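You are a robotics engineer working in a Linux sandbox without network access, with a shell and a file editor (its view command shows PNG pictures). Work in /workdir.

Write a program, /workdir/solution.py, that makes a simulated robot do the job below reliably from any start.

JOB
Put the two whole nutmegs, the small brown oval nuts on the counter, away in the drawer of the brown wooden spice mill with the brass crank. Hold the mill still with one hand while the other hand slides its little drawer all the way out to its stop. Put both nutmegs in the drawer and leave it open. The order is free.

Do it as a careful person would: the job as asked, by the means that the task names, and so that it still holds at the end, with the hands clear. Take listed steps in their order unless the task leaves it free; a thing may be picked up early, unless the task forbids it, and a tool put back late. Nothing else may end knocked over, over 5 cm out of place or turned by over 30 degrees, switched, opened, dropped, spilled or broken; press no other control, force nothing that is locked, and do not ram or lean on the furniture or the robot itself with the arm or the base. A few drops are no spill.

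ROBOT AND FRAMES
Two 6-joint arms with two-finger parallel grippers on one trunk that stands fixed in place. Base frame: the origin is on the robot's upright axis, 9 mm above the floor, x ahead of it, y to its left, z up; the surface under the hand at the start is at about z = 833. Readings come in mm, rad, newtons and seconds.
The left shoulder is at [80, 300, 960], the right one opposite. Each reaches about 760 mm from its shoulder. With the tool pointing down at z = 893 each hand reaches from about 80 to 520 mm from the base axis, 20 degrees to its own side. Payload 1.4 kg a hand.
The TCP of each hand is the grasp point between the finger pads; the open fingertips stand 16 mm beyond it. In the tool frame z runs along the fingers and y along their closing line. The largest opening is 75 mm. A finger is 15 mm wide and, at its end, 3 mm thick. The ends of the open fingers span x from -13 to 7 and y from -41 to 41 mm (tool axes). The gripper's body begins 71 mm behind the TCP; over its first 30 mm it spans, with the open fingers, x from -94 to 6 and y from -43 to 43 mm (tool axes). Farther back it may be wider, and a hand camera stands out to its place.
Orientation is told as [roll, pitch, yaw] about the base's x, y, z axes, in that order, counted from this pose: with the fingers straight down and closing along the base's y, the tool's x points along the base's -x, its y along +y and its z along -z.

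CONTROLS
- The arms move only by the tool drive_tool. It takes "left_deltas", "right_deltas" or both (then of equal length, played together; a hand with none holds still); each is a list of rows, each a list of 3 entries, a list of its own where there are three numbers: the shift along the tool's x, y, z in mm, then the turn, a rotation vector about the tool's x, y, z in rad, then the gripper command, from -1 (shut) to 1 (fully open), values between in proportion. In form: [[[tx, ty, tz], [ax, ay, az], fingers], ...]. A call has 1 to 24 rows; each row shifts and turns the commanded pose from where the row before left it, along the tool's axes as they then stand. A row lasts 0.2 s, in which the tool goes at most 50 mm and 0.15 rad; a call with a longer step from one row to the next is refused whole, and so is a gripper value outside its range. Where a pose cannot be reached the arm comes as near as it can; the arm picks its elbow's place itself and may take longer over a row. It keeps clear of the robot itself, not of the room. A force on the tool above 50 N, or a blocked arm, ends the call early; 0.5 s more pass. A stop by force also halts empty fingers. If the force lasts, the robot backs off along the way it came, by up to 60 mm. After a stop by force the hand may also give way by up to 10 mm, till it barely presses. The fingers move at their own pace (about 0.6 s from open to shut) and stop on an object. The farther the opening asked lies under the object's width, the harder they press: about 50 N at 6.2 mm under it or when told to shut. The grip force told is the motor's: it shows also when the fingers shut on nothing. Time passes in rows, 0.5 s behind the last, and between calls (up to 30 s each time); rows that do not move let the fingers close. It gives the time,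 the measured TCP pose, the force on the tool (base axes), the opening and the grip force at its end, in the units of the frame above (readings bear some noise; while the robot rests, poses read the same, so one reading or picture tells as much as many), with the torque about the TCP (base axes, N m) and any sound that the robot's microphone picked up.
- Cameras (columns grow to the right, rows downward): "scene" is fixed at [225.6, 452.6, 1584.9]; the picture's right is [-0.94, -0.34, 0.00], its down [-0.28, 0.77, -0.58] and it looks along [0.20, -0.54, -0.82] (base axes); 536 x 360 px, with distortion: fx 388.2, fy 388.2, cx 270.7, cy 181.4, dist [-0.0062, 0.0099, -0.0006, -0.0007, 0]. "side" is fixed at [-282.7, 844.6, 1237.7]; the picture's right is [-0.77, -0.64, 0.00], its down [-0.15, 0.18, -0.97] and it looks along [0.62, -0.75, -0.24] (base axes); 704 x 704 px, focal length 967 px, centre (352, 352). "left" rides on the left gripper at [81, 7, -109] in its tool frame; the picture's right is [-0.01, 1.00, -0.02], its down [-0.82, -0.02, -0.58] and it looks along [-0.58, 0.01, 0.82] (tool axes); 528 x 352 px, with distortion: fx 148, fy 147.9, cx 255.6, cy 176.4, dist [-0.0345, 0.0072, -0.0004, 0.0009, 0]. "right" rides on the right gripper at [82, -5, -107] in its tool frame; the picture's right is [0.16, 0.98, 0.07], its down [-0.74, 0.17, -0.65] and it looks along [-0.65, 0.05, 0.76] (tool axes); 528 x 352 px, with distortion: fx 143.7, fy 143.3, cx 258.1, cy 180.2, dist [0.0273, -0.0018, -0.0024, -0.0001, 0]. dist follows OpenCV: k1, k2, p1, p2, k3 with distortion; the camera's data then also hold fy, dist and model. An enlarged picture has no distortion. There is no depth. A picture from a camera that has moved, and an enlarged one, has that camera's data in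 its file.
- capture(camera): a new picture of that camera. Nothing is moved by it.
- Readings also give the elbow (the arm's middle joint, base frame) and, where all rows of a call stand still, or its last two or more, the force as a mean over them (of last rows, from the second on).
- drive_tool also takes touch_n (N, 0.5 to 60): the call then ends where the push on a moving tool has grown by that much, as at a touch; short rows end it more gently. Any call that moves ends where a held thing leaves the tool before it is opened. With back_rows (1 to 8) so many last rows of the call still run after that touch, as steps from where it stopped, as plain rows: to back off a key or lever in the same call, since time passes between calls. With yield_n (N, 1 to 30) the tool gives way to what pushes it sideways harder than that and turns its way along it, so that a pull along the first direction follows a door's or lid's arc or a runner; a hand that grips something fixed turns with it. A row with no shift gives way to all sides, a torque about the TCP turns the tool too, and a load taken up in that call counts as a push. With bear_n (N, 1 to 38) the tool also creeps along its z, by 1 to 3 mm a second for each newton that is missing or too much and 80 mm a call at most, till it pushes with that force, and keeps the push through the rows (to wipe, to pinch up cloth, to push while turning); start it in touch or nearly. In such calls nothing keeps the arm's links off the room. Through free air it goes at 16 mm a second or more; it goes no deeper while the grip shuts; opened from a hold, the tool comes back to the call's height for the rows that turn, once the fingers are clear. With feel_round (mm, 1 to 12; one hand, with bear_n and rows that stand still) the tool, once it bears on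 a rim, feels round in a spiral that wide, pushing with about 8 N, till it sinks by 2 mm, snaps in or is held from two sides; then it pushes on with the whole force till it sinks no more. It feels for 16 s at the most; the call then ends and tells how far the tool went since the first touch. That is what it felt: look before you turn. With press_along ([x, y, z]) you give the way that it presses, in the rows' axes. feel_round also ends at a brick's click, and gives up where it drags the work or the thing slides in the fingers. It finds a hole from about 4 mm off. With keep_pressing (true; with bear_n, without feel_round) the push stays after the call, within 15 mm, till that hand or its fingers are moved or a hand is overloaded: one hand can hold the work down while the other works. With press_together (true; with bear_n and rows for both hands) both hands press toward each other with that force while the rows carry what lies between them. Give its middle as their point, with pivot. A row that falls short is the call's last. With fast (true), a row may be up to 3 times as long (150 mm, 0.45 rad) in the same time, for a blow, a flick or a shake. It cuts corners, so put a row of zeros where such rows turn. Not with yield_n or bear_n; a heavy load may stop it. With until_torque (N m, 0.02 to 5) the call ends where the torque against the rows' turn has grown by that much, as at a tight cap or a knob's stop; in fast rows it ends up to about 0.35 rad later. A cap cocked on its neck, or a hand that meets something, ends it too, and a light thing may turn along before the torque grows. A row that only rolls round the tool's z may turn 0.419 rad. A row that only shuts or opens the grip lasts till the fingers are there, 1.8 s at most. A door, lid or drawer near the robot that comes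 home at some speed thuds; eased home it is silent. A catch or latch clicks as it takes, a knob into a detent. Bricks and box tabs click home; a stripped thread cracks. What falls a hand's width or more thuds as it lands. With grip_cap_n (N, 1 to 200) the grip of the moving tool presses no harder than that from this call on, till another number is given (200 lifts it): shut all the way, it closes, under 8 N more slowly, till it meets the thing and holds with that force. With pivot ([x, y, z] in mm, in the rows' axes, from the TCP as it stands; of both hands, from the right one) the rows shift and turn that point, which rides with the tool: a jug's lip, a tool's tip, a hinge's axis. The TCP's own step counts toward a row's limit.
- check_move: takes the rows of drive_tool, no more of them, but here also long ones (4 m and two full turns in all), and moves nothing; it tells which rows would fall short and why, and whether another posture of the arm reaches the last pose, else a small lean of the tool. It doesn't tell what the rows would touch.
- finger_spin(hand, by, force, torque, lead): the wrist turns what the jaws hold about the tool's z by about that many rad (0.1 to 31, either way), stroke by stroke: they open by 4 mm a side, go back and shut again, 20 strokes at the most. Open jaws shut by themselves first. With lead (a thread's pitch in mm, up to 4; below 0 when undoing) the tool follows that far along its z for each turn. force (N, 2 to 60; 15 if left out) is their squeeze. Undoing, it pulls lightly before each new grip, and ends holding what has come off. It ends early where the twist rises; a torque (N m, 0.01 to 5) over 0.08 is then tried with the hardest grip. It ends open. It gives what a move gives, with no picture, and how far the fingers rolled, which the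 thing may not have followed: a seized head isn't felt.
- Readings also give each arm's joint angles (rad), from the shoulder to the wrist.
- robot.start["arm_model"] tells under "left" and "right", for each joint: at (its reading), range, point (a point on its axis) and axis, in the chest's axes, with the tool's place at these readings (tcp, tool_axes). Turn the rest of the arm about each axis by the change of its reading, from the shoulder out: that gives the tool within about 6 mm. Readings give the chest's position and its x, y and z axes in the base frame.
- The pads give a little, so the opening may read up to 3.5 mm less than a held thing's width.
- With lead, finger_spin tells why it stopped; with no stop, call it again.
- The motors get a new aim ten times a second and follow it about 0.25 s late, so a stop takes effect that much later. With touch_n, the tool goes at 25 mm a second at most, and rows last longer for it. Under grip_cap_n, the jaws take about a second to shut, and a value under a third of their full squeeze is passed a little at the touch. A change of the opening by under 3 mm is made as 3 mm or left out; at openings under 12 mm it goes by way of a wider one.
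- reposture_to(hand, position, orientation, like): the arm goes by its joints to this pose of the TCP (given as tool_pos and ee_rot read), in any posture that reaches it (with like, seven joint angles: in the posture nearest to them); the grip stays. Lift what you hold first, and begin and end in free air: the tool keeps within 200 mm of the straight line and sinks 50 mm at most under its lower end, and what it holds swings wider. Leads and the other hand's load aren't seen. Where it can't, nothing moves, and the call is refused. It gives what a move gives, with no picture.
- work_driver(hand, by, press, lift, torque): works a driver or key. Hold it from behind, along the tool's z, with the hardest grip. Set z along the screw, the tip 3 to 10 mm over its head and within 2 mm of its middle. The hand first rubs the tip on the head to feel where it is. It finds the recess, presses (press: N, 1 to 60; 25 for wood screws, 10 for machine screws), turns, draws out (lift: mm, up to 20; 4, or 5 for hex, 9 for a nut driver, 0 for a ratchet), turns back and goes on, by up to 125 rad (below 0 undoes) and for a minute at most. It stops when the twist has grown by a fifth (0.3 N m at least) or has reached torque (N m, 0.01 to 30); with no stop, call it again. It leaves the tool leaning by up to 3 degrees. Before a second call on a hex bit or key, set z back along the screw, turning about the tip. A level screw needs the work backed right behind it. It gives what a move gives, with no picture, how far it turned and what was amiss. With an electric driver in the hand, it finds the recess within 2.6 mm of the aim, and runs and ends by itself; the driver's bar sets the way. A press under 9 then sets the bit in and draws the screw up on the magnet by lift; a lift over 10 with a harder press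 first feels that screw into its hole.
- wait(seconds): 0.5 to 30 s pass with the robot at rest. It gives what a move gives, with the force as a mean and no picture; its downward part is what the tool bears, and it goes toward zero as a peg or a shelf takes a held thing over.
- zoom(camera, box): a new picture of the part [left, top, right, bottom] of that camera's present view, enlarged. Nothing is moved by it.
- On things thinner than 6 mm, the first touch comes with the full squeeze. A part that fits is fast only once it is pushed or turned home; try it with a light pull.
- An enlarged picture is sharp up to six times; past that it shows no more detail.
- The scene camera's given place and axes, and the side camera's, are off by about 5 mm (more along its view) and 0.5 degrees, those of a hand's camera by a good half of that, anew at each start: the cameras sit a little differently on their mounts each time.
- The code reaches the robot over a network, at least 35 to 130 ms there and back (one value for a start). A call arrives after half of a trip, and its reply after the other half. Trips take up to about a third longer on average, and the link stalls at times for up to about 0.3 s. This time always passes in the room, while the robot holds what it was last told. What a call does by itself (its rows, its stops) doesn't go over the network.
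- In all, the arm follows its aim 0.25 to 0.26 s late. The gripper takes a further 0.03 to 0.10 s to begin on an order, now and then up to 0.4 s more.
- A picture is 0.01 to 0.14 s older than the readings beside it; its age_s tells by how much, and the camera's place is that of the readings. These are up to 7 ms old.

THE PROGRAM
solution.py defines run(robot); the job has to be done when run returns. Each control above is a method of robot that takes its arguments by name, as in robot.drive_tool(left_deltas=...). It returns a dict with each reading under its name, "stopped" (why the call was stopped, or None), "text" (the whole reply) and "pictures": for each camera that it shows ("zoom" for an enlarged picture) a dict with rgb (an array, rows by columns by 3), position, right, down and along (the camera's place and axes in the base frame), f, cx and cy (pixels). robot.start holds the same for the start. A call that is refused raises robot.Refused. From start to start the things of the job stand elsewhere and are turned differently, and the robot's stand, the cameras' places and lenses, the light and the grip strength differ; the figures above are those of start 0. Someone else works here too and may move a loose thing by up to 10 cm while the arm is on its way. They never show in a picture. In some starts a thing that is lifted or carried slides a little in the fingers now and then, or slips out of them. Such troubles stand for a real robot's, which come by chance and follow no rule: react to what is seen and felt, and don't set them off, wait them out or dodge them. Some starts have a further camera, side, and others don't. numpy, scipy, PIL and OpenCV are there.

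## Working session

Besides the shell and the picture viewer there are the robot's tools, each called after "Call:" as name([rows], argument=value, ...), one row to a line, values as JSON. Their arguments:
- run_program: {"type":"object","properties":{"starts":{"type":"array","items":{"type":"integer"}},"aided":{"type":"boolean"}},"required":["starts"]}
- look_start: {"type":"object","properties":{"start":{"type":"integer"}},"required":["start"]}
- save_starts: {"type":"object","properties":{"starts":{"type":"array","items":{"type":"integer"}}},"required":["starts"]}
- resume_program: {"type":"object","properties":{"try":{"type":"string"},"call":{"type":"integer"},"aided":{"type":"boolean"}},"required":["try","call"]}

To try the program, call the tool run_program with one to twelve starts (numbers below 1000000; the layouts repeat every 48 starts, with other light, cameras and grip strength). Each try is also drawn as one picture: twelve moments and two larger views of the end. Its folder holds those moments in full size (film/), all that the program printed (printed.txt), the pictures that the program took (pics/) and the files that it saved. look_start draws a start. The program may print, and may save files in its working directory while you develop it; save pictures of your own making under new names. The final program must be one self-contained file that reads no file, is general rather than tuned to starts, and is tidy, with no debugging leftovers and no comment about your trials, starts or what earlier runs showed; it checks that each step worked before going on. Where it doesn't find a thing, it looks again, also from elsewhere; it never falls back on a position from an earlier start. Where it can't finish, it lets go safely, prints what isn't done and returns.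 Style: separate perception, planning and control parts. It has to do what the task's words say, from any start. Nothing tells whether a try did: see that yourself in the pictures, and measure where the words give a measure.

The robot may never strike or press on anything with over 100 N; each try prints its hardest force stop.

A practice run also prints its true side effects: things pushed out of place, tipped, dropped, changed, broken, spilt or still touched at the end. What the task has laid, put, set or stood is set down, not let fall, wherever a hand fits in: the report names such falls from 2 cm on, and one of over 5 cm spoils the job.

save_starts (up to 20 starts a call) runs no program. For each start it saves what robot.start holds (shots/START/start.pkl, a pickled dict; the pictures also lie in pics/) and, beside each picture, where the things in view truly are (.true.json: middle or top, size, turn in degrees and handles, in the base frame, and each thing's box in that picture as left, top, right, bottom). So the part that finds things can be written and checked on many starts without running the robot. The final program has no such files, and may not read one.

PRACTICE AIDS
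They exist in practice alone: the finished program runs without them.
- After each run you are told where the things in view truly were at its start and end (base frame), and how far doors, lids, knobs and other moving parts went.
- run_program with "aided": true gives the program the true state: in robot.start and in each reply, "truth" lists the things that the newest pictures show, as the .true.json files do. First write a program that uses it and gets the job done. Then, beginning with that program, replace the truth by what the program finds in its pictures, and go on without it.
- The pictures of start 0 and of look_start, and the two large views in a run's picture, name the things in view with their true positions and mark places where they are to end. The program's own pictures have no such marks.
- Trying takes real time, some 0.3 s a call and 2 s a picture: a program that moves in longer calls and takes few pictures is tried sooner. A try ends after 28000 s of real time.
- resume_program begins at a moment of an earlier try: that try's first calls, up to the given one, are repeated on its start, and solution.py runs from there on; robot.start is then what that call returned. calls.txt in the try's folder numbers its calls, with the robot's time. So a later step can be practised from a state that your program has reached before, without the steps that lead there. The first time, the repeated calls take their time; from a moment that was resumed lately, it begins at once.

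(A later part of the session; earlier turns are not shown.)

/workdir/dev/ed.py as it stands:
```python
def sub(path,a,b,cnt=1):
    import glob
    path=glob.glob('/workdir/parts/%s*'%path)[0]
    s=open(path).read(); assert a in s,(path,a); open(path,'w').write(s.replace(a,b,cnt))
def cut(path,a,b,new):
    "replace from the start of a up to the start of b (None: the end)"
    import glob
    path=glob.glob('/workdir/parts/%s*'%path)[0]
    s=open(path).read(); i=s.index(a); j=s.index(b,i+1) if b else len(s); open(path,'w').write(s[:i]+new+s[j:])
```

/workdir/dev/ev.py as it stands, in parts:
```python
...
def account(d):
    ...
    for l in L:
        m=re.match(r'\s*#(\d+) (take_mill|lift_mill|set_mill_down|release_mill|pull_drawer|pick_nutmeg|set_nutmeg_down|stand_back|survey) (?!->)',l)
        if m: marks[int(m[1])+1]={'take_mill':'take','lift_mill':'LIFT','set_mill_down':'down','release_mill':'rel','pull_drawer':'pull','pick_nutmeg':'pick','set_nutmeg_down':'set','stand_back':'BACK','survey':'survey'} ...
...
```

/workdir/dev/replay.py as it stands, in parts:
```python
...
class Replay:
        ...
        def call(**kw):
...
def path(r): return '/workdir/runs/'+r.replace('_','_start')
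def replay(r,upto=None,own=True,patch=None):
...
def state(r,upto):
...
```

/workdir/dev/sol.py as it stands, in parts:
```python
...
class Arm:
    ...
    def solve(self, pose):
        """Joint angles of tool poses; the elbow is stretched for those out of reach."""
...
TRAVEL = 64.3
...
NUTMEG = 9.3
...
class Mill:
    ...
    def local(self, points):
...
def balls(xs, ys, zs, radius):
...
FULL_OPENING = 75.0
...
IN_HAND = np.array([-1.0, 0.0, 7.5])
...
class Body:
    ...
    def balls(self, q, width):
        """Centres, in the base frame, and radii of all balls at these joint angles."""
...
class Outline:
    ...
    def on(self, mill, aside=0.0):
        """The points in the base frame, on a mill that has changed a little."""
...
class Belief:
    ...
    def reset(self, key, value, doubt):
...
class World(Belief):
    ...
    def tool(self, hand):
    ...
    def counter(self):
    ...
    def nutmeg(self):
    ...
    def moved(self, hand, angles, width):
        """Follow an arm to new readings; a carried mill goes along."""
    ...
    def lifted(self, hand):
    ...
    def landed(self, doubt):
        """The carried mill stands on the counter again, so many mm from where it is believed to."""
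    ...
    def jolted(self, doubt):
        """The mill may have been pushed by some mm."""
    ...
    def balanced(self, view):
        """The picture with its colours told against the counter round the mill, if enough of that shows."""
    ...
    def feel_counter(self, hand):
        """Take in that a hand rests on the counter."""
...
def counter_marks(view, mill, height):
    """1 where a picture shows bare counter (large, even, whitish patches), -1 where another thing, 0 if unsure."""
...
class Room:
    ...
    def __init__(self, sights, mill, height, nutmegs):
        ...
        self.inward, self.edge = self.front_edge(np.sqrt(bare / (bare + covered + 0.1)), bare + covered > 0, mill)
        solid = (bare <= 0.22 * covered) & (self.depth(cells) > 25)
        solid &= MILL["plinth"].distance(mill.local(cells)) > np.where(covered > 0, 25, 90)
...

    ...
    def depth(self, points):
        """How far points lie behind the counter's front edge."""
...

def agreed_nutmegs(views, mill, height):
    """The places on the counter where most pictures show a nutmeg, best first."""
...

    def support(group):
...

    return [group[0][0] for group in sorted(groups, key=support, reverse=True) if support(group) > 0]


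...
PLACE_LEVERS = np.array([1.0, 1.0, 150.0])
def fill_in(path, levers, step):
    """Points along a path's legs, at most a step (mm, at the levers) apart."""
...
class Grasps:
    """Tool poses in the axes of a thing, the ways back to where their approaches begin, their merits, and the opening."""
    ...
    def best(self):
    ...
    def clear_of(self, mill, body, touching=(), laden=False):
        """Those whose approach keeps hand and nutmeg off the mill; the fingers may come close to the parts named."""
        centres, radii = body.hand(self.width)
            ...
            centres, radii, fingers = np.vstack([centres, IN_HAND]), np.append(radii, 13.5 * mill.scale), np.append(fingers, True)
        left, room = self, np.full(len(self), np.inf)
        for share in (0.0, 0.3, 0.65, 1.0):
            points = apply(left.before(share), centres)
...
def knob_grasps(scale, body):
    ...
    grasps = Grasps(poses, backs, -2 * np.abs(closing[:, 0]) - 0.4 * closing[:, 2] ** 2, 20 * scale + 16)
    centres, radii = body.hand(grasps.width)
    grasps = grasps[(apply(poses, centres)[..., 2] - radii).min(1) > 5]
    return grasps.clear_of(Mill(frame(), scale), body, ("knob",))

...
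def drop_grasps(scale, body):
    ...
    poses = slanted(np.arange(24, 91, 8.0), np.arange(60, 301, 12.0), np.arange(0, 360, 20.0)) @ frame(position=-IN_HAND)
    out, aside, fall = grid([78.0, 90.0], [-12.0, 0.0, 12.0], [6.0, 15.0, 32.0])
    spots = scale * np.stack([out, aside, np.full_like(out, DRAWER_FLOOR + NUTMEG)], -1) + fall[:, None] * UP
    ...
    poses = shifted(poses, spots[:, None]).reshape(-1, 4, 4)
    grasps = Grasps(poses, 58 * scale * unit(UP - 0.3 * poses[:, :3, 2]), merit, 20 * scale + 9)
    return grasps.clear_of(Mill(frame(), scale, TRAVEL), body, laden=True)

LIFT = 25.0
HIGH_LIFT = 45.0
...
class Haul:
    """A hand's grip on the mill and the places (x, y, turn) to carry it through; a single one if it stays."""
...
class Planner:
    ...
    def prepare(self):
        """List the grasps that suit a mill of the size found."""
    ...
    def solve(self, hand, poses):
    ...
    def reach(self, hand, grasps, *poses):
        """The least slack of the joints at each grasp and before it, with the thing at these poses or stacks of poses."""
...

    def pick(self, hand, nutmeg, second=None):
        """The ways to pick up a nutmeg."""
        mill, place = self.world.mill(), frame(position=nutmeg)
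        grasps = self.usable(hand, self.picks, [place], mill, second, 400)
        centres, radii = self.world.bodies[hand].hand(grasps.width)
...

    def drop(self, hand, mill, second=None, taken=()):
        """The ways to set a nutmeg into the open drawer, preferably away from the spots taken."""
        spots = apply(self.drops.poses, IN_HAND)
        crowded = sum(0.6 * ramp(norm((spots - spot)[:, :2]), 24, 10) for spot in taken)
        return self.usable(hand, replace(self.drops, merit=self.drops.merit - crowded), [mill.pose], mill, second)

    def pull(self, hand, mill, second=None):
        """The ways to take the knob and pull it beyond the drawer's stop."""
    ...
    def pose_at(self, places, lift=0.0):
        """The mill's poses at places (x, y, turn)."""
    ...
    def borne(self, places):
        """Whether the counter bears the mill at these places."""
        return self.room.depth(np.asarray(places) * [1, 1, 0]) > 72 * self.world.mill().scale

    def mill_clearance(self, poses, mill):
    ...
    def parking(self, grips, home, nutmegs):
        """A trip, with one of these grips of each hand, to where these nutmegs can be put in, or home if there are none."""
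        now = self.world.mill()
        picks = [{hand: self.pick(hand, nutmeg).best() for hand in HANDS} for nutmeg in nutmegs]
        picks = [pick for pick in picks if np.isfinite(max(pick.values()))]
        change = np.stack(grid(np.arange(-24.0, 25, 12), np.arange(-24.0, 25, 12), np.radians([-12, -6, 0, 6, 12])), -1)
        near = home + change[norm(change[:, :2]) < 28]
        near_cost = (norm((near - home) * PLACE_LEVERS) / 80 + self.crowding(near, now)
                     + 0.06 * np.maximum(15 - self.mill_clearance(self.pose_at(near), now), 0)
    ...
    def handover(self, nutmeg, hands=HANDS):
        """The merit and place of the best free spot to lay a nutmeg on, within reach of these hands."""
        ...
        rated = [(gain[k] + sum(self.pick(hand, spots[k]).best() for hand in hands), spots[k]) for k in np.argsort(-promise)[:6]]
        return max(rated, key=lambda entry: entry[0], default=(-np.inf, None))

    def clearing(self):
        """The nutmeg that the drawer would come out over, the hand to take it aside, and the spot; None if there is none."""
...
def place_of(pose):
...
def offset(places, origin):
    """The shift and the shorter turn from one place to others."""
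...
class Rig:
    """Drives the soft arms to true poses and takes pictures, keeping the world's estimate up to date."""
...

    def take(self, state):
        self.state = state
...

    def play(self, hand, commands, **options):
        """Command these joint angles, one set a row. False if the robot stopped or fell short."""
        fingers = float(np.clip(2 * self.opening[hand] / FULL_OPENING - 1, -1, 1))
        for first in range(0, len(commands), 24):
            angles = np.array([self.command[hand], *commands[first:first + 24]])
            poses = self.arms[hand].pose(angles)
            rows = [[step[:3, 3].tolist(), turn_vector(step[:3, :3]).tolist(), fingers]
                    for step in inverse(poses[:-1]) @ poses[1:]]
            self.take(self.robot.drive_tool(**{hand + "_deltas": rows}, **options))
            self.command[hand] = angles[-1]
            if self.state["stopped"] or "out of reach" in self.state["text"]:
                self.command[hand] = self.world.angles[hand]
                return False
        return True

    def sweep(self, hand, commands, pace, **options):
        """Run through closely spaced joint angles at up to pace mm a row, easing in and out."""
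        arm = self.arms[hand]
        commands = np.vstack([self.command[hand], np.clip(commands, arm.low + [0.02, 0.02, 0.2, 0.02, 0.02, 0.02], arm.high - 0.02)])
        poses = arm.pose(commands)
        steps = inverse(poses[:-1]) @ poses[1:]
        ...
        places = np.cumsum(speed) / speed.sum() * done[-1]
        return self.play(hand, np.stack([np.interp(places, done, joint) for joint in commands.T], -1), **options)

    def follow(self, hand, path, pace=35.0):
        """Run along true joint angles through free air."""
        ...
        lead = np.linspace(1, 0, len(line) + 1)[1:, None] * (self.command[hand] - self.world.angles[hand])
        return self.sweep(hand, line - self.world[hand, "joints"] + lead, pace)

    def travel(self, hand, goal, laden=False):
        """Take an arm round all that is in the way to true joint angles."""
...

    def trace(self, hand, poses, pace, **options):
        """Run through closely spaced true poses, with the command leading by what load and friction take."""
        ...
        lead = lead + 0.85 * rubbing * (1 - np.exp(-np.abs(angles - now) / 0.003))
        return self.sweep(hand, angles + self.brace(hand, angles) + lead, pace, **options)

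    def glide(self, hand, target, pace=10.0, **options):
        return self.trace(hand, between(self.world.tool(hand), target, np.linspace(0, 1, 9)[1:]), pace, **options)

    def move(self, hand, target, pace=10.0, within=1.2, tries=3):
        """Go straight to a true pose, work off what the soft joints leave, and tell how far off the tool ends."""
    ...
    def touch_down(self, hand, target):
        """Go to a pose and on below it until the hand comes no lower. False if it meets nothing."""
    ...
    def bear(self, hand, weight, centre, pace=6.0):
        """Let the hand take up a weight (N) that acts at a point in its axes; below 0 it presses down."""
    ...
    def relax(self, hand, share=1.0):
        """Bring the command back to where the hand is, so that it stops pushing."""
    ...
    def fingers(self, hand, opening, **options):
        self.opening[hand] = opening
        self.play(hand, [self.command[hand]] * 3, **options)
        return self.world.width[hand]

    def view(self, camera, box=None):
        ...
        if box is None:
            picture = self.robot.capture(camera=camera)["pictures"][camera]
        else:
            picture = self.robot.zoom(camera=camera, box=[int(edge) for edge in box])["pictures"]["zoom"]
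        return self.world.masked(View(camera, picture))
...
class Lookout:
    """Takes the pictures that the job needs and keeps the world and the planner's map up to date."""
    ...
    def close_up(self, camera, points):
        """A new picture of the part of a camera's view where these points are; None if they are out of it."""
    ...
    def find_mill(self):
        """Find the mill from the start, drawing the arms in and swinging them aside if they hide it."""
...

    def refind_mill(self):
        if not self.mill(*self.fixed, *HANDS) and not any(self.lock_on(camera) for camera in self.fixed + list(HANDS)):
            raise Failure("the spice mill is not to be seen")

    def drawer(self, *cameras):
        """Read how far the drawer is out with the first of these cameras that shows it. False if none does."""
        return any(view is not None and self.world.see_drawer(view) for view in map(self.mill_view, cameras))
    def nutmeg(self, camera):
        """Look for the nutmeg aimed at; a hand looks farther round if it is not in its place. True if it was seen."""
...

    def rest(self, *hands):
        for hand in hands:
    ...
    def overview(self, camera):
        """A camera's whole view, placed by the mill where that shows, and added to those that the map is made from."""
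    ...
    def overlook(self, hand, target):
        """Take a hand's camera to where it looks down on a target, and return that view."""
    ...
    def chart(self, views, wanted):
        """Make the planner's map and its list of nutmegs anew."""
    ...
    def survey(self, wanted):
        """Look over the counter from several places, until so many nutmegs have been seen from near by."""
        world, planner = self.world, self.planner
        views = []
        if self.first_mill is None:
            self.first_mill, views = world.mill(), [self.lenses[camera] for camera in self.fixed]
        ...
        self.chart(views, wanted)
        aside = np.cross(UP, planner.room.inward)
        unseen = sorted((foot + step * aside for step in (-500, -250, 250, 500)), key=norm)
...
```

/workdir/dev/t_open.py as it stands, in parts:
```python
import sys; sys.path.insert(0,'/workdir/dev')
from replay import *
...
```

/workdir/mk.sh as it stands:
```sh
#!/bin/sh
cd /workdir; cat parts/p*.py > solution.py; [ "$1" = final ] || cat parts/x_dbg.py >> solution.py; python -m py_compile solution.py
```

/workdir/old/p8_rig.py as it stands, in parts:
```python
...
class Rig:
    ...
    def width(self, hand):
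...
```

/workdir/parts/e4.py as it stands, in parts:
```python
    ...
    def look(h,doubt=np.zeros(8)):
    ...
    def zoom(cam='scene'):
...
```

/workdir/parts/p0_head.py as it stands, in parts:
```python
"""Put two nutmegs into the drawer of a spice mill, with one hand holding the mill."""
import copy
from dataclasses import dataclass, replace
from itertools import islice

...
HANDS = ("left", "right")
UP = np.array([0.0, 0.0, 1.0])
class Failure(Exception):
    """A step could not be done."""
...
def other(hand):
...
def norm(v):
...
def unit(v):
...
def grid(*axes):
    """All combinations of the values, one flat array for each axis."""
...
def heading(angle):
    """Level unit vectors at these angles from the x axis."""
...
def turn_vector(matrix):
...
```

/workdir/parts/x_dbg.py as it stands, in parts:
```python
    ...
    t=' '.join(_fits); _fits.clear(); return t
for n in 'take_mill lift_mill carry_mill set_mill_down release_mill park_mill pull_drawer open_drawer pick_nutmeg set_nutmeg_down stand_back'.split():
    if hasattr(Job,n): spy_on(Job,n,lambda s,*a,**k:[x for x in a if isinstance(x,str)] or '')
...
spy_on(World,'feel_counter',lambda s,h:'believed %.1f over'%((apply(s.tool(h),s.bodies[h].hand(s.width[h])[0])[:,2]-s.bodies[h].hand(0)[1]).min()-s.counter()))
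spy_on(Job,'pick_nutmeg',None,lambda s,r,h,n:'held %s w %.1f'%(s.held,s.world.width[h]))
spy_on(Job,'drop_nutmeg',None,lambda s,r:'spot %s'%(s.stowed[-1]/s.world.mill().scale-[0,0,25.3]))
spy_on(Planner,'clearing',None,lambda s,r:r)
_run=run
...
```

View /tmp/p.png

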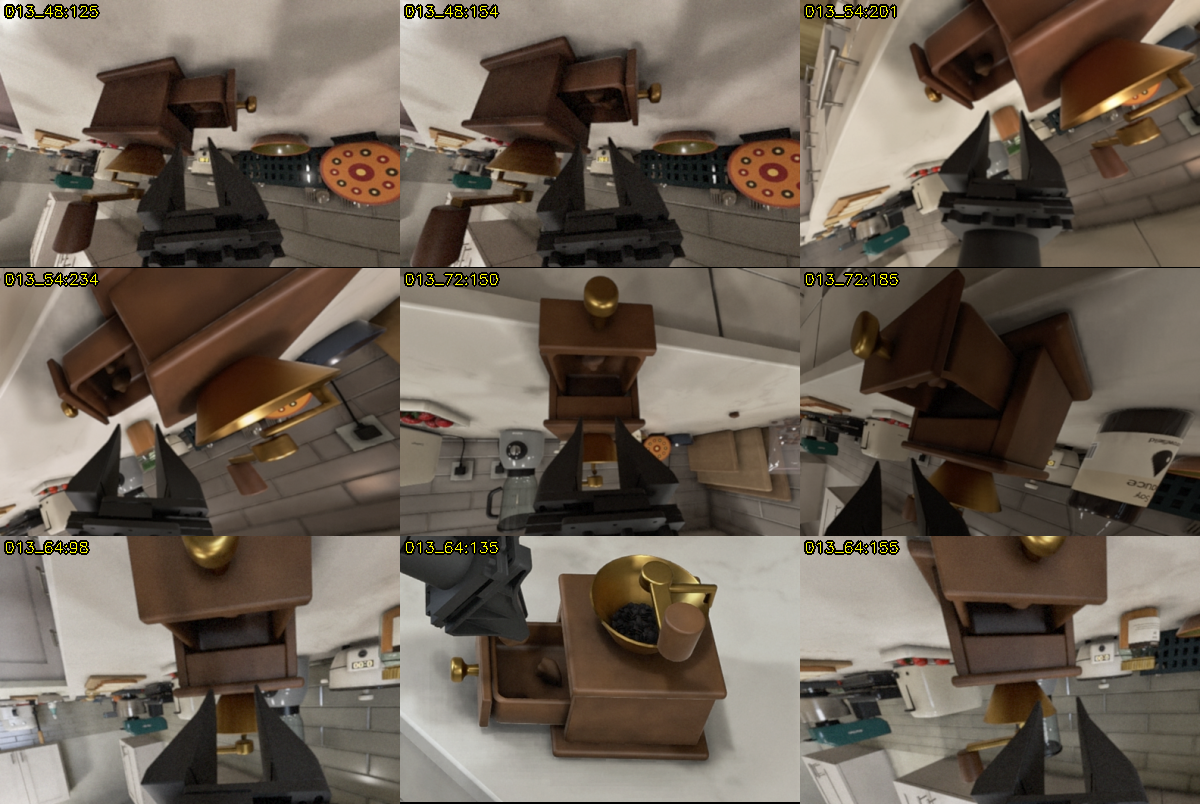

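```bash
cd /workdir && cp -r parts old/parts_013 && cat > parts/p9b_job.py <<'E'


MILL_WEIGHT = 9.0
HOLDING_DOWN = 10.0
NUTMEGS = 2
TRIES = 7


class Job:
    """Does the next thing that is missing, checks it, and after a setback lets go, looks again and goes on."""

    def __init__(self, robot):
        self.rig = Rig(robot)
        self.world, self.planner = self.rig.world, self.rig.planner
        self.look = Lookout(self.rig)
        self.home = self.aim = self.grip = None
        self.exits, self.trail = {}, []
        self.mill_hand = self.nutmeg_hand = None
        self.stowed = []
        self.inspected = False

    # Reaching for things and leaving them

    def approach(self, hand, grasp, locate, look):
        """Bring a hand close to a grasp on a thing, looking at it again and again, and return the grasp's pose."""
        self.aim, self.inspected = locate() @ grasp.poses, False
        self.rig.travel(hand, self.planner.solve(hand, locate() @ grasp.before()), hand == self.nutmeg_hand)
        for share in (1.0, 0.5, 0.0):
            if not look(hand) and share > 0:
                raise Failure(f"the {hand} hand does not see what it reaches for")
            if gap(locate() @ grasp.poses, self.aim)[0] > 25:
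                raise Failure(f"what the {hand} hand reaches for is no longer where it was")
            self.exits[hand] = locate() @ grasp.before()
            if share > 0:
                self.rig.move(hand, locate() @ grasp.before(share), within=1.0 + 3 * share ** 2)
        return locate() @ grasp.poses

    def arrive(self, hand, pose):
        miss = self.rig.move(hand, pose, 7.0, tries=2)
        if miss > 6:
            raise Failure(f"the {hand} hand stays {miss:.0f} mm short of its aim")

    def let_go(self, hand, opening):
        """Open a hand without pushing, and back it off the way it came."""
        self.rig.relax(hand)
        self.rig.fingers(hand, opening)
        self.back_off(hand)

    def back_off(self, hand):
        if hand in self.exits:
            self.rig.move(hand, self.exits.pop(hand), within=6.0, tries=1)

    # The mill

    def mill_grips(self):
        """The grips on the mill to choose from: the one that a hand has, or all that each hand can take."""
        if self.mill_hand:
            pose = inverse(self.world.mill().pose) @ self.world.tool(self.mill_hand)
            return {self.mill_hand: replace(self.grip, poses=pose, merit=np.zeros(()))[None]}
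        grips = {hand: self.planner.grips(hand) for hand in HANDS}
        return {hand: grips[hand] for hand in HANDS if len(grips[hand])}

    def holds_mill(self):
        return 2 < self.world.width[self.mill_hand] < 12

    def take_mill(self, haul):
        """Grip the mill by its hopper, unless it is held already, and carry it as planned."""
        hand = haul.hand
        if not self.mill_hand:
            self.rig.opening[hand] = haul.grip.width
            self.arrive(hand, self.approach(hand, haul.grip, lambda: self.world.mill().pose, self.look.mill))
            self.home = place_of(self.world.mill().pose) if self.home is None else self.home
            self.mill_hand, self.grip = hand, haul.grip
            self.rig.fingers(hand, 0.0, grip_cap_n=200)
            self.world.jolted(2.5)
            if not self.holds_mill():
                raise Failure("the hopper's wall is not between the fingers")
            self.look.mill(hand)
        if len(haul.places) > 1:
            self.carry_mill(haul.places)

    def place_mill(self, pose, within):
        """Move the carried mill straight to a pose."""
        hand = self.mill_hand
        miss = self.rig.move(hand, pose @ inverse(self.world.mill().pose) @ self.world.tool(hand), 6.0, within)
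        if not self.holds_mill():
            raise Failure("the mill slipped out of the fingers")
        return miss

    def lift_mill(self, lift):
        hand, mill = self.mill_hand, self.world.mill()
        if not self.world.carrier:
            self.world.lifted(hand)
            self.trail = []
            centre = apply(inverse(self.world.tool(hand)), mill.world([0, 0, 60]))
            self.rig.bear(hand, MILL_WEIGHT * mill.scale ** 3, centre)
        for _ in range(2):
            self.place_mill(self.planner.pose_at(place_of(mill.pose), lift), 5.0)
            self.world.jolted(3.5)
            self.look.mill(hand, *self.look.fixed)

    def carry_mill(self, places):
        """Lift the mill, take it through these places, and set it down if the counter is under the last."""
        hand, line = self.mill_hand, fill_in(places, PLACE_LEVERS, 5.0)
        lift = LIFT if self.planner.borne(line).all() else HIGH_LIFT
        self.lift_mill(lift)
        for stretch in np.array_split(line, len(line) // 14 + 1):
            poses = self.planner.pose_at(stretch, lift)
            self.trail += list(stretch)
            self.rig.trace(hand, poses @ inverse(self.world.mill().pose) @ self.world.tool(hand), 10.0)
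            if self.place_mill(poses[-1], 6.0) > 30:
                raise Failure("the mill was held up on its way")
        self.look.mill(hand, *self.look.fixed)
        if self.planner.borne(places[-1]):
            self.set_mill_down(places[-1])

    def set_mill_down(self, place):
        for lift in (10.0, 0.0):
            self.place_mill(self.planner.pose_at(place, lift), 3.0)
        for share in (0.5, 1.0, 1.0):
            self.rig.relax(self.mill_hand, share)
        self.world.landed(5.0)
        self.look.mill(self.mill_hand, *self.look.fixed)

    def release_mill(self):
        hand, self.mill_hand = self.mill_hand, None
        self.exits[hand] = shifted(self.world.tool(hand), self.world.mill().pose[:3, :3] @ self.grip.backs)
        self.let_go(hand, self.grip.width)
        self.world.jolted(3.0)
        self.look.mill(hand)
        self.look.rest(hand)

    def park_mill(self, nutmegs=()):
        """Bring the mill to where these nutmegs can be put in, or home if there are none, and let go of it."""
        home = place_of(self.world.mill().pose) if self.home is None else self.home
        try:
            haul = self.planner.parking(self.mill_grips(), home, nutmegs)
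        except Failure:
            if not self.world.carrier:
                raise
            way = np.array([place_of(self.world.mill().pose)] * 2 + self.trail[::-1])
            way[:, 2] = np.unwrap(way[:, 2])
            haul = Haul(self.mill_hand, self.grip, list(way))
        self.take_mill(haul)
        self.release_mill()

    def leave_mill(self):
        """Let go of the mill; if it was carried off, set it down where it is needed next."""
        if self.world.carrier or not self.mill_at_home():
            self.park_mill(self.planner.nutmegs if self.drawer_open() else ())
        else:
            self.release_mill()

    def mill_at_home(self):
        away = offset(place_of(self.world.mill().pose), self.home) if self.home is not None else np.zeros(3)
        return norm(away[:2]) < 40 and abs(away[2]) < np.radians(22)

    # The drawer

    def drawer_pose(self):
        mill = self.world.mill()
        return mill.pose @ frame(position=[mill.slide * mill.scale, 0, 0])

    def drawer_open(self):
        return self.world.mill().slide > TRAVEL - 2.2

    def pull_to_stop(self, hand, back):
        """Pull the held knob until it is seen to be out and two more pulls bring it no farther from the other hand."""
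        world, stalls = self.world, 0

        def apart():
            return (world.tool(hand) - world.tool(other(hand)))[:3, 3]

        for _ in range(12):
            mill, before = world.mill(), apart()
            if not 14 < world.width[hand] / mill.scale < 25:
                raise Failure("the drawer's knob is not between the fingers")
            step = max(0.9 * (TRAVEL - mill.slide) * mill.scale if not stalls else 0.0, 5.0)
            self.rig.glide(hand, shifted(world.tool(hand), step * mill.pose[:3, 0]), 6.0)
            self.exits[hand] = shifted(world.tool(hand), mill.pose[:3, :3] @ back)
            gained = (apart() - before) @ mill.pose[:3, 0]
            stalls = stalls + 1 if gained < 1.8 else 0
            world.reset("works", [min(mill.slide + gained / mill.scale, TRAVEL), mill.crank], [2.0, 0.06])
            world.jolted(3.0 if step > 5 else 1.0)
            self.look.drawer(hand, *self.look.fixed)
            if stalls > 1 and self.drawer_open():
                return

    def pull_drawer(self, hand):
        """Hold the mill down, take the knob with this hand, pull the drawer out and let go of it."""
        world, rig = self.world, self.rig
        pulls = self.planner.pull(hand, world.mill(), world.balls(other(hand)))
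        if not len(pulls):
            raise Failure("the drawer's knob cannot be reached")
        if not world.carrier:
            rig.bear(self.mill_hand, -HOLDING_DOWN, np.zeros(3))
            world.jolted(2.0)
        rig.opening[hand] = pulls.width
        self.arrive(hand, self.approach(hand, pulls[0], self.drawer_pose, self.look.mill))
        rig.fingers(hand, 0.0, grip_cap_n=200)
        self.pull_to_stop(hand, pulls.backs[0])
        self.let_go(hand, pulls.width)
        world.jolted(2.0)
        self.look.drawer(hand, *self.look.fixed)
        self.look.rest(hand)
        self.look.mill(*self.look.fixed)

    def open_drawer(self):
        haul = self.planner.opening(self.mill_grips())
        errand = self.planner.clearing() if len(haul.places) == 1 and not self.mill_hand else None
        if errand:
            self.move_nutmeg(*errand)
            return
        self.take_mill(haul)
        puller = other(haul.hand)
        if not len(self.planner.pull(puller, self.world.mill(), self.world.balls(haul.hand))):
            self.take_mill(self.planner.opening(self.mill_grips()))
        self.pull_drawer(puller)
        if not self.drawer_open():
            raise Failure("the drawer is not out to its stop")

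    # The nutmegs

    def holds_nutmeg(self, hand):
        return 11 < self.world.width[hand] / self.world.mill().scale < 26

    def pick_nutmeg(self, hand, nutmeg):
        """Come down round a nutmeg till the fingertips feel the counter, centre them on it, and lift it."""
        world, rig = self.world, self.rig

        def locate():
            return frame(position=world.nutmeg())

        world.reset("nutmeg", [*nutmeg[:2], NUTMEG * world.mill().scale], [8.0, 8.0, 0.6])
        self.look.nutmeg("scene")
        grasps = self.planner.pick(hand, world.nutmeg())
        if not len(grasps):
            raise Failure("the nutmeg cannot be reached")
        rig.opening[hand] = grasps.width
        if rig.touch_down(hand, self.approach(hand, grasps[0], locate, self.look.nutmeg)):
            rig.relax(hand, 0.6)
            world.feel_counter(hand)
        self.look.nutmeg(hand)
        miss = (locate() @ grasps.poses[0] - world.tool(hand))[:3, 3]
        target = shifted(world.tool(hand), [*miss[:2], max(miss[2], 0.0)])
        if gap(world.tool(hand), target)[0] > 3:
            rig.relax(hand)
            rig.move(hand, shifted(target, 5 * UP), within=2.0)
            rig.move(hand, shifted(target, -UP), within=2.0, tries=1)
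        rig.fingers(hand, 0.0, grip_cap_n=20)
        self.back_off(hand)
        if not self.holds_nutmeg(hand):
            raise Failure("the nutmeg is not between the fingers")
        self.nutmeg_hand = hand
        self.planner.nutmegs.pop()

    def bring_nutmeg(self, grasps, locate, look):
        """Lower the held nutmeg, without force, to the best of these grasps, and tell where it has got to."""
        hand = self.nutmeg_hand

        def still_held():
            if not self.holds_nutmeg(hand):
                raise Failure("the nutmeg slipped out of the fingers")
            return True

        if not len(grasps):
            raise Failure("there is no way to set the nutmeg down")
        pose = self.approach(hand, grasps[0], locate, lambda _: still_held() and look(hand))
        self.rig.glide(hand, pose, 6.0)
        if 2 < gap(self.world.tool(hand), pose)[0] < 7:
            self.rig.glide(hand, pose, 6.0)
        still_held()
        return apply(self.world.tool(hand), IN_HAND)

    def release_nutmeg(self):
        hand, self.nutmeg_hand = self.nutmeg_hand, None
        self.let_go(hand, max(self.world.width[hand], 19 * self.world.mill().scale) + 9)

    def lay_nutmeg(self, spot=None):
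        """Lay the held nutmeg on a spot of the counter, or on a free one near by."""
        hand = self.nutmeg_hand
        if spot is None:
            below = np.append(self.world.tool(hand)[:2, 3], self.world.nutmeg()[2])
            spot = self.planner.handover(below, [hand])[1]
        place = self.bring_nutmeg(self.planner.pick(hand, spot), lambda: frame(position=spot + UP), lambda _: True)
        self.release_nutmeg()
        self.planner.nutmegs.append(np.append(place[:2], spot[2]))
        self.look.rest(hand)

    def put_nutmeg_in(self):
        hand = self.nutmeg_hand
        drops = self.planner.drop(hand, self.world.mill(), self.stowed)
        place = self.bring_nutmeg(drops, lambda: self.world.mill().pose, self.look.mill)
        mill = self.world.mill()
        out, aside, height = mill.local(place)
        if not (58 < out < mill.slide + 38 and abs(aside) < 26 and height < 60):
            raise Failure("the nutmeg is not over the drawer")
        self.stowed.append(mill.scale * mill.local(place))
        self.release_nutmeg()
        self.look.drawer(hand)
        self.look.rest(hand)

    def move_nutmeg(self, nutmeg, hand, spot):
        """Take a nutmeg to a spot on the counter, or to the drawer if there is none."""
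        self.pick_nutmeg(hand, nutmeg)
        if spot is None:
            self.put_nutmeg_in()
        else:
            self.lay_nutmeg(spot)

    def free_hand(self):
        """Put the held nutmeg into the drawer if that can be done, else back on the counter."""
        if self.drawer_open() and len(self.planner.drop(self.nutmeg_hand, self.world.mill())):
            self.put_nutmeg_in()
        else:
            self.lay_nutmeg()

    def stow_nutmeg(self):
        """Put a nutmeg into the drawer, or bring it and the drawer within one hand's reach."""
        if not self.planner.nutmegs:
            raise Failure("no further nutmeg is to be seen")
        errand = self.planner.errand()
        if errand is None and self.planner.free_picks(self.planner.nutmegs):
            self.park_mill(self.planner.nutmegs)
            errand = self.planner.errand()
        if errand is None:
            raise Failure("no hand can take a nutmeg to the drawer")
        self.move_nutmeg(*errand)

    # The whole

    def explore(self):
        self.look.find_mill()
        self.look.survey(NUTMEGS)
        self.planner.prepare()

    def inspect(self):
        """With the hands drawn in, see that the drawer is still out and that no nutmeg has landed beside it."""
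        self.look.rest(*HANDS)
        self.look.refind_mill()
        self.planner.nutmegs = self.look.strays()[:len(self.stowed)]
        del self.stowed[len(self.stowed) - len(self.planner.nutmegs):]
        self.inspected = True

    def job_steps(self):
        """The aims in their order: whether each is reached, the step towards it, and what is wrong till then."""
        return [(self.planner.rims is not None, self.explore, "the mill and the nutmegs were not found"),
                (not self.nutmeg_hand, self.free_hand, "a nutmeg is still in a hand"),
                (self.drawer_open(), self.open_drawer, "the drawer is not out to its stop"),
                (not self.mill_hand, self.leave_mill, "the mill is still in a hand"),
                (len(self.stowed) == NUTMEGS, self.stow_nutmeg, f"only {len(self.stowed)} of the nutmegs went in"),
                (self.mill_at_home(), self.park_mill, "the mill is not back in its place"),
                (self.inspected, self.inspect, "the result was not checked")]

    def closing_steps(self):
        """The aims of leaving all things safe, whether or not the job is done."""
        return [(not self.nutmeg_hand, self.lay_nutmeg, ""), (not self.mill_hand, self.leave_mill, ""),
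                (self.mill_at_home(), self.park_mill, "")]

    def recover(self, keep_mill):
        """After a setback: see what the hands still hold, draw the free ones in, and look at everything again."""
        world = self.world
        self.rig.settle()
        self.planner.failed += [] if self.aim is None else [self.aim]
        self.aim = None
        if self.nutmeg_hand and not self.holds_nutmeg(self.nutmeg_hand):
            self.nutmeg_hand = None
        if world.carrier and not self.holds_mill():
            world.landed(20.0)
        for hand in set(self.exits) - {self.mill_hand}:
            opening = max(world.width[hand] + 10, self.rig.opening[hand])
            self.let_go(hand, 0.0 if hand == self.nutmeg_hand else min(opening, FULL_OPENING))
        found = self.look.refind_mill()
        self.look.rest(*(hand for hand in HANDS if hand not in (self.mill_hand, self.nutmeg_hand)))
        if self.mill_hand and not world.carrier and not (keep_mill and self.holds_mill()):
            self.release_mill()
        if not found and not self.look.refind_mill() and not self.mill_hand:
            self.look.rest(*HANDS)
            raise Failure("the spice mill is not to be seen")
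        self.look.drawer(*self.look.fixed)
        if not self.mill_hand and not self.nutmeg_hand:
            self.look.survey(NUTMEGS - len(self.stowed))

    def pursue(self, steps):
        """Take the first step whose aim is not reached, till there is none or one has gone wrong too often."""
        setbacks, unsettled = Counter(), False
        for _ in range(40):
            step = next((step for reached, step, _ in steps() if not reached), None)
            try:
                if unsettled:
                    self.recover(setbacks[step] % 2 == 1)
                    unsettled = False
                elif step is None or setbacks[step] >= TRIES:
                    return
                else:
                    step()
            except Failure as failure:
                print(f"Setback: {failure}.")
                setbacks[step] += 1
                unsettled = self.planner.rims is not None and setbacks[step] <= TRIES + 1


def run(robot):
    job = Job(robot)
    job.pursue(job.job_steps)
    job.pursue(job.closing_steps)
    for reached, _, complaint in job.job_steps():
        if not reached:
            print(f"Not done: {complaint}.")
E
cat > /tmp/e.py <<'E'
import sys; sys.path.insert(0,'/workdir/dev')
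from ed import *
sub('p0','import copy\n','import copy\nfrom collections import Counter\n')
cut('p8','    def play','    def sweep','''    def play(self, hand, commands, **options):
        """Command these joint angles, one set a row, as far as the arm can follow."""
        fingers = float(np.clip(2 * self.opening[hand] / FULL_OPENING - 1, -1, 1))
        for first in range(0, len(commands), 24):
            angles = np.array([self.command[hand], *commands[first:first + 24]])
            poses = self.arms[hand].pose(angles)
            rows = [[step[:3, 3].tolist(), turn_vector(step[:3, :3]).tolist(), fingers]
                    for step in inverse(poses[:-1]) @ poses[1:]]
            self.take(self.call("drive_tool", **{hand + "_deltas": rows}, **options))
            cut_short = self.state["stopped"] or "out of reach" in self.state["text"]
            self.command[hand] = self.world.angles[hand] if cut_short else angles[-1]
            if self.state["stopped"]:
                raise Failure(f"the {hand} arm stopped ({self.state['stopped']})")
            if cut_short:
                return

    def settle(self):
        self.take(self.call("wait", seconds=1.0))

''')
sub('p8','''    def take(self, state):''','''    def call(self, control, **arguments):
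        try:
            return getattr(self.robot, control)(**arguments)
        except self.robot.Refused as refusal:
            raise Failure(f"{control} was refused ({refusal})") from refusal

    def take(self, state):''')
sub('p8','return self.play(','self.play(')
sub('p8','return self.sweep(','self.sweep(',9)
sub('p8','return self.trace(hand, between(self.world.tool(hand), target, np.linspace(0, 1, 9)[1:]), pace, **options)','self.trace(hand, between(self.world.tool(hand), target, np.linspace(0, 1, 9)[1:]), pace)')
sub('p8','def glide(self, hand, target, pace=10.0, **options)','def glide(self, hand, target, pace=10.0)')
sub('p8','def trace(self, hand, poses, pace, **options)','def trace(self, hand, poses, pace)')
sub('p8','+ lead, pace, **options)','+ lead, pace)')
sub('p8','def sweep(self, hand, commands, pace, **options)','def sweep(self, hand, commands, pace)')
sub('p8','commands.T], -1), **options)','commands.T], -1))')
sub('p8','''* 3, **options)
        return self.world.width[hand]
''','''* 3, **options)
''')
sub('p8','self.robot.capture(camera=camera)','self.call("capture", camera=camera)')
sub('p8','self.robot.zoom(camera=camera,','self.call("zoom", camera=camera,')
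# planner
cut('p7','    def pick(self','        grasps = self.usable','''    def pick(self, hand, nutmeg, mill=None):
        """The ways to pick up a nutmeg."""
        mill, place = mill or self.world.mill(), frame(position=nutmeg)
''')
sub('p7','[place], mill, second, 400)','[place], mill, count=400)')
sub('p7','    def drop(self, hand, mill, second=None, taken=()):','''    def free_picks(self, nutmegs):
        """For each of the nutmegs that can be picked up with the mill out of the way, the merit for either hand."""
        gone = replace(self.world.mill(), pose=frame())
        merits = [{hand: self.pick(hand, nutmeg, gone).best() for hand in HANDS} for nutmeg in nutmegs]
        return [merit for merit in merits if np.isfinite(max(merit.values()))]

    def drop(self, hand, mill, taken=()):''')
sub('p7','crowded = sum(0.6 *','crowded = sum(0.9 *')
sub('p7','- crowded), [mill.pose], mill, second)','- crowded), [mill.pose], mill)')
cut('p7','        now = self.world.mill()\n        picks = [{','        change = np.stack(grid(np.arange(-24.0','        now, picks = self.world.mill(), self.free_picks(nutmegs)\n')
sub('p7','''        near = home + change[norm(change[:, :2]) < 28]
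''','''        near = (home + change)[(norm(change[:, :2]) < 28) & self.borne(home + change)]
''')
sub('p7','''        return self.room.depth(np.asarray(places) * [1, 1, 0]) > 72 * self.world.mill().scale
''','''        safe = min(72 * self.world.mill().scale, self.room.proven - 1)
        return self.room.depth(np.asarray(places) * [1, 1, 0]) > safe
''')
sub('p7','default=(-np.inf, None))','default=(-np.inf, nutmeg))')
sub('p5','''        solid = (bare <= 0.22''','''        self.proven = self.depth(mill.pose[:3, 3])
        solid = (bare <= 0.22''')
sub('p6','[6.0, 15.0, 32.0])','[6.0, 16.0, 30.0])')
sub('p6','''    grasps = Grasps(poses, 58 * scale * unit(UP - 0.3 * poses[:, :3, 2]), merit, 20 * scale + 9)
''','''    grasps = Grasps(poses, 58 * scale * unit(UP - 0.3 * poses[:, :3, 2]), merit, 20 * scale + 9)
''')
sub('p6','''    centres, radii = body.hand(grasps.width)
    grasps = grasps[(apply(poses, centres)[..., 2] - radii).min(1) > 5]
''','')
sub('p6','''        left, room = self, np.full(len(self), np.inf)
''','''        left = self[(apply(self.poses, centres)[..., 2] - radii).min(1) > 0]
        room = np.full(len(left), np.inf)
''')
sub('p6','keeps hand and nutmeg off the mill;','keeps hand and nutmeg off mill and counter;')
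# lookout
cut('p9a','    def refind_mill','    def drawer','''    def refind_mill(self):
        """Look at the mill with all cameras, and search for it if it has been moved. True if it was seen."""
        cameras = self.fixed + list(HANDS)
        return self.mill(*cameras) or (not self.world.carrier and any(map(self.lock_on, cameras)))

''')
sub('p9a','''    def rest(self, *hands):''','''    def strays(self):
        """The nutmegs that two cameras show on the counter near the drawer."""
        mill = self.world.mill()
        below = mill.world([mill.slide + 20, 0, 0])
        views = [self.close_up(camera, below + 170 * heading(np.arange(8) * np.pi / 4)) for camera in self.lenses]
        found = agreed_nutmegs([view for view in views if view], mill, self.world.counter(), 1.0)
        return [nutmeg for nutmeg in found if norm(nutmeg - below) < 150]

    def rest(self, *hands):''')
sub('p5','def agreed_nutmegs(views, mill, height):','def agreed_nutmegs(views, mill, height, least=0.0):')
sub('p5','if support(group) > 0]','if support(group) > least]')
cut('p9a','        views = []\n        if self.first_mill','        aside = np.cross(UP, planner','''        first, views = self.first_mill is None, []
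        if first:
            self.first_mill, views = world.mill(), [self.lenses[camera] for camera in self.fixed]
            self.sights = [(view, counter_marks(world.balanced(view), world.mill(), world.counter())) for view in views]
        views += [self.overview(camera) for camera in self.fixed + list(HANDS)]
        self.chart(views, wanted)
        foot = world.mill().pose[:3, 3]
        for hand in HANDS:
            if first or len(planner.nutmegs) < wanted:
                views.append(self.overlook(hand, foot))
                self.rest(hand)
                self.chart(views, wanted)
''')
sub('x_dbg',"pick_nutmeg set_nutmeg_down stand_back'","pick_nutmeg bring_nutmeg recover inspect'")
cut('x_dbg',"spy_on(Job,'pick_nutmeg',None","spy_on(Planner,'clearing'",'''spy_on(Job,'pick_nutmeg',None,lambda s,r,h,n:'w %.1f'%(s.world.width[h]))
spy_on(Job,'put_nutmeg_in',None,lambda s,r:'spot %s'%(s.stowed[-1]/s.world.mill().scale-[0,0,25.3]))
spy_on(Lookout,'strays',None,lambda s,r:r)
''')
E
python /tmp/e.py && ./mk.sh && sed -i 's/set_nutmeg_down/bring_nutmeg/g; s/stand_back/recover/g' dev/ev.py && python - <<'E'
import sys; sys.path.insert(0,'/workdir/dev')
from replay import *
S,job=replay('013_48',own=False); print(open('/tmp/out.txt').read()[-600:])
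E
```

```text
Setback: the left arm was stopped on its way.
diverged at 47
#42 . l n1 t73 [537.   39.3 851.4] F [-1.1  1.1  2.1] w 42.2 0 
  #42 move -> 1.7 mm 0.5 deg 
  #43 . l n3 t76 [535.7  37.9 851.3] F [ 1.1 -0.6  3.6] w 20.4 16 
  #44 . l n9 t78 [530.1  48.3 899. ] F [-1.4  0.7 -2.7] w 20.4 19 
  #45 . l n1 t79 [530.9  47.5 903.5] F [-0.1 -0.3 -1.8] w 20.4 18 
  #45 move -> 2.6 mm 0.5 deg 
 #45 pick_nutmeg -> w 20.4 
 #45 bring_nutmeg 
  #45 approach left merit -0.2 z[ 0.3 -0.2 -0.9] y[0.5 0.9 0. ]
   #45 way_to -> left 10 
   #46 . l n24 t84 [365.8 244.7 887.4] F [ 2.8 -0.6 -0.4] w 20.4 19 
#46 PRINT Setback: the left arm was stopped on its way.
#46 recover 
```

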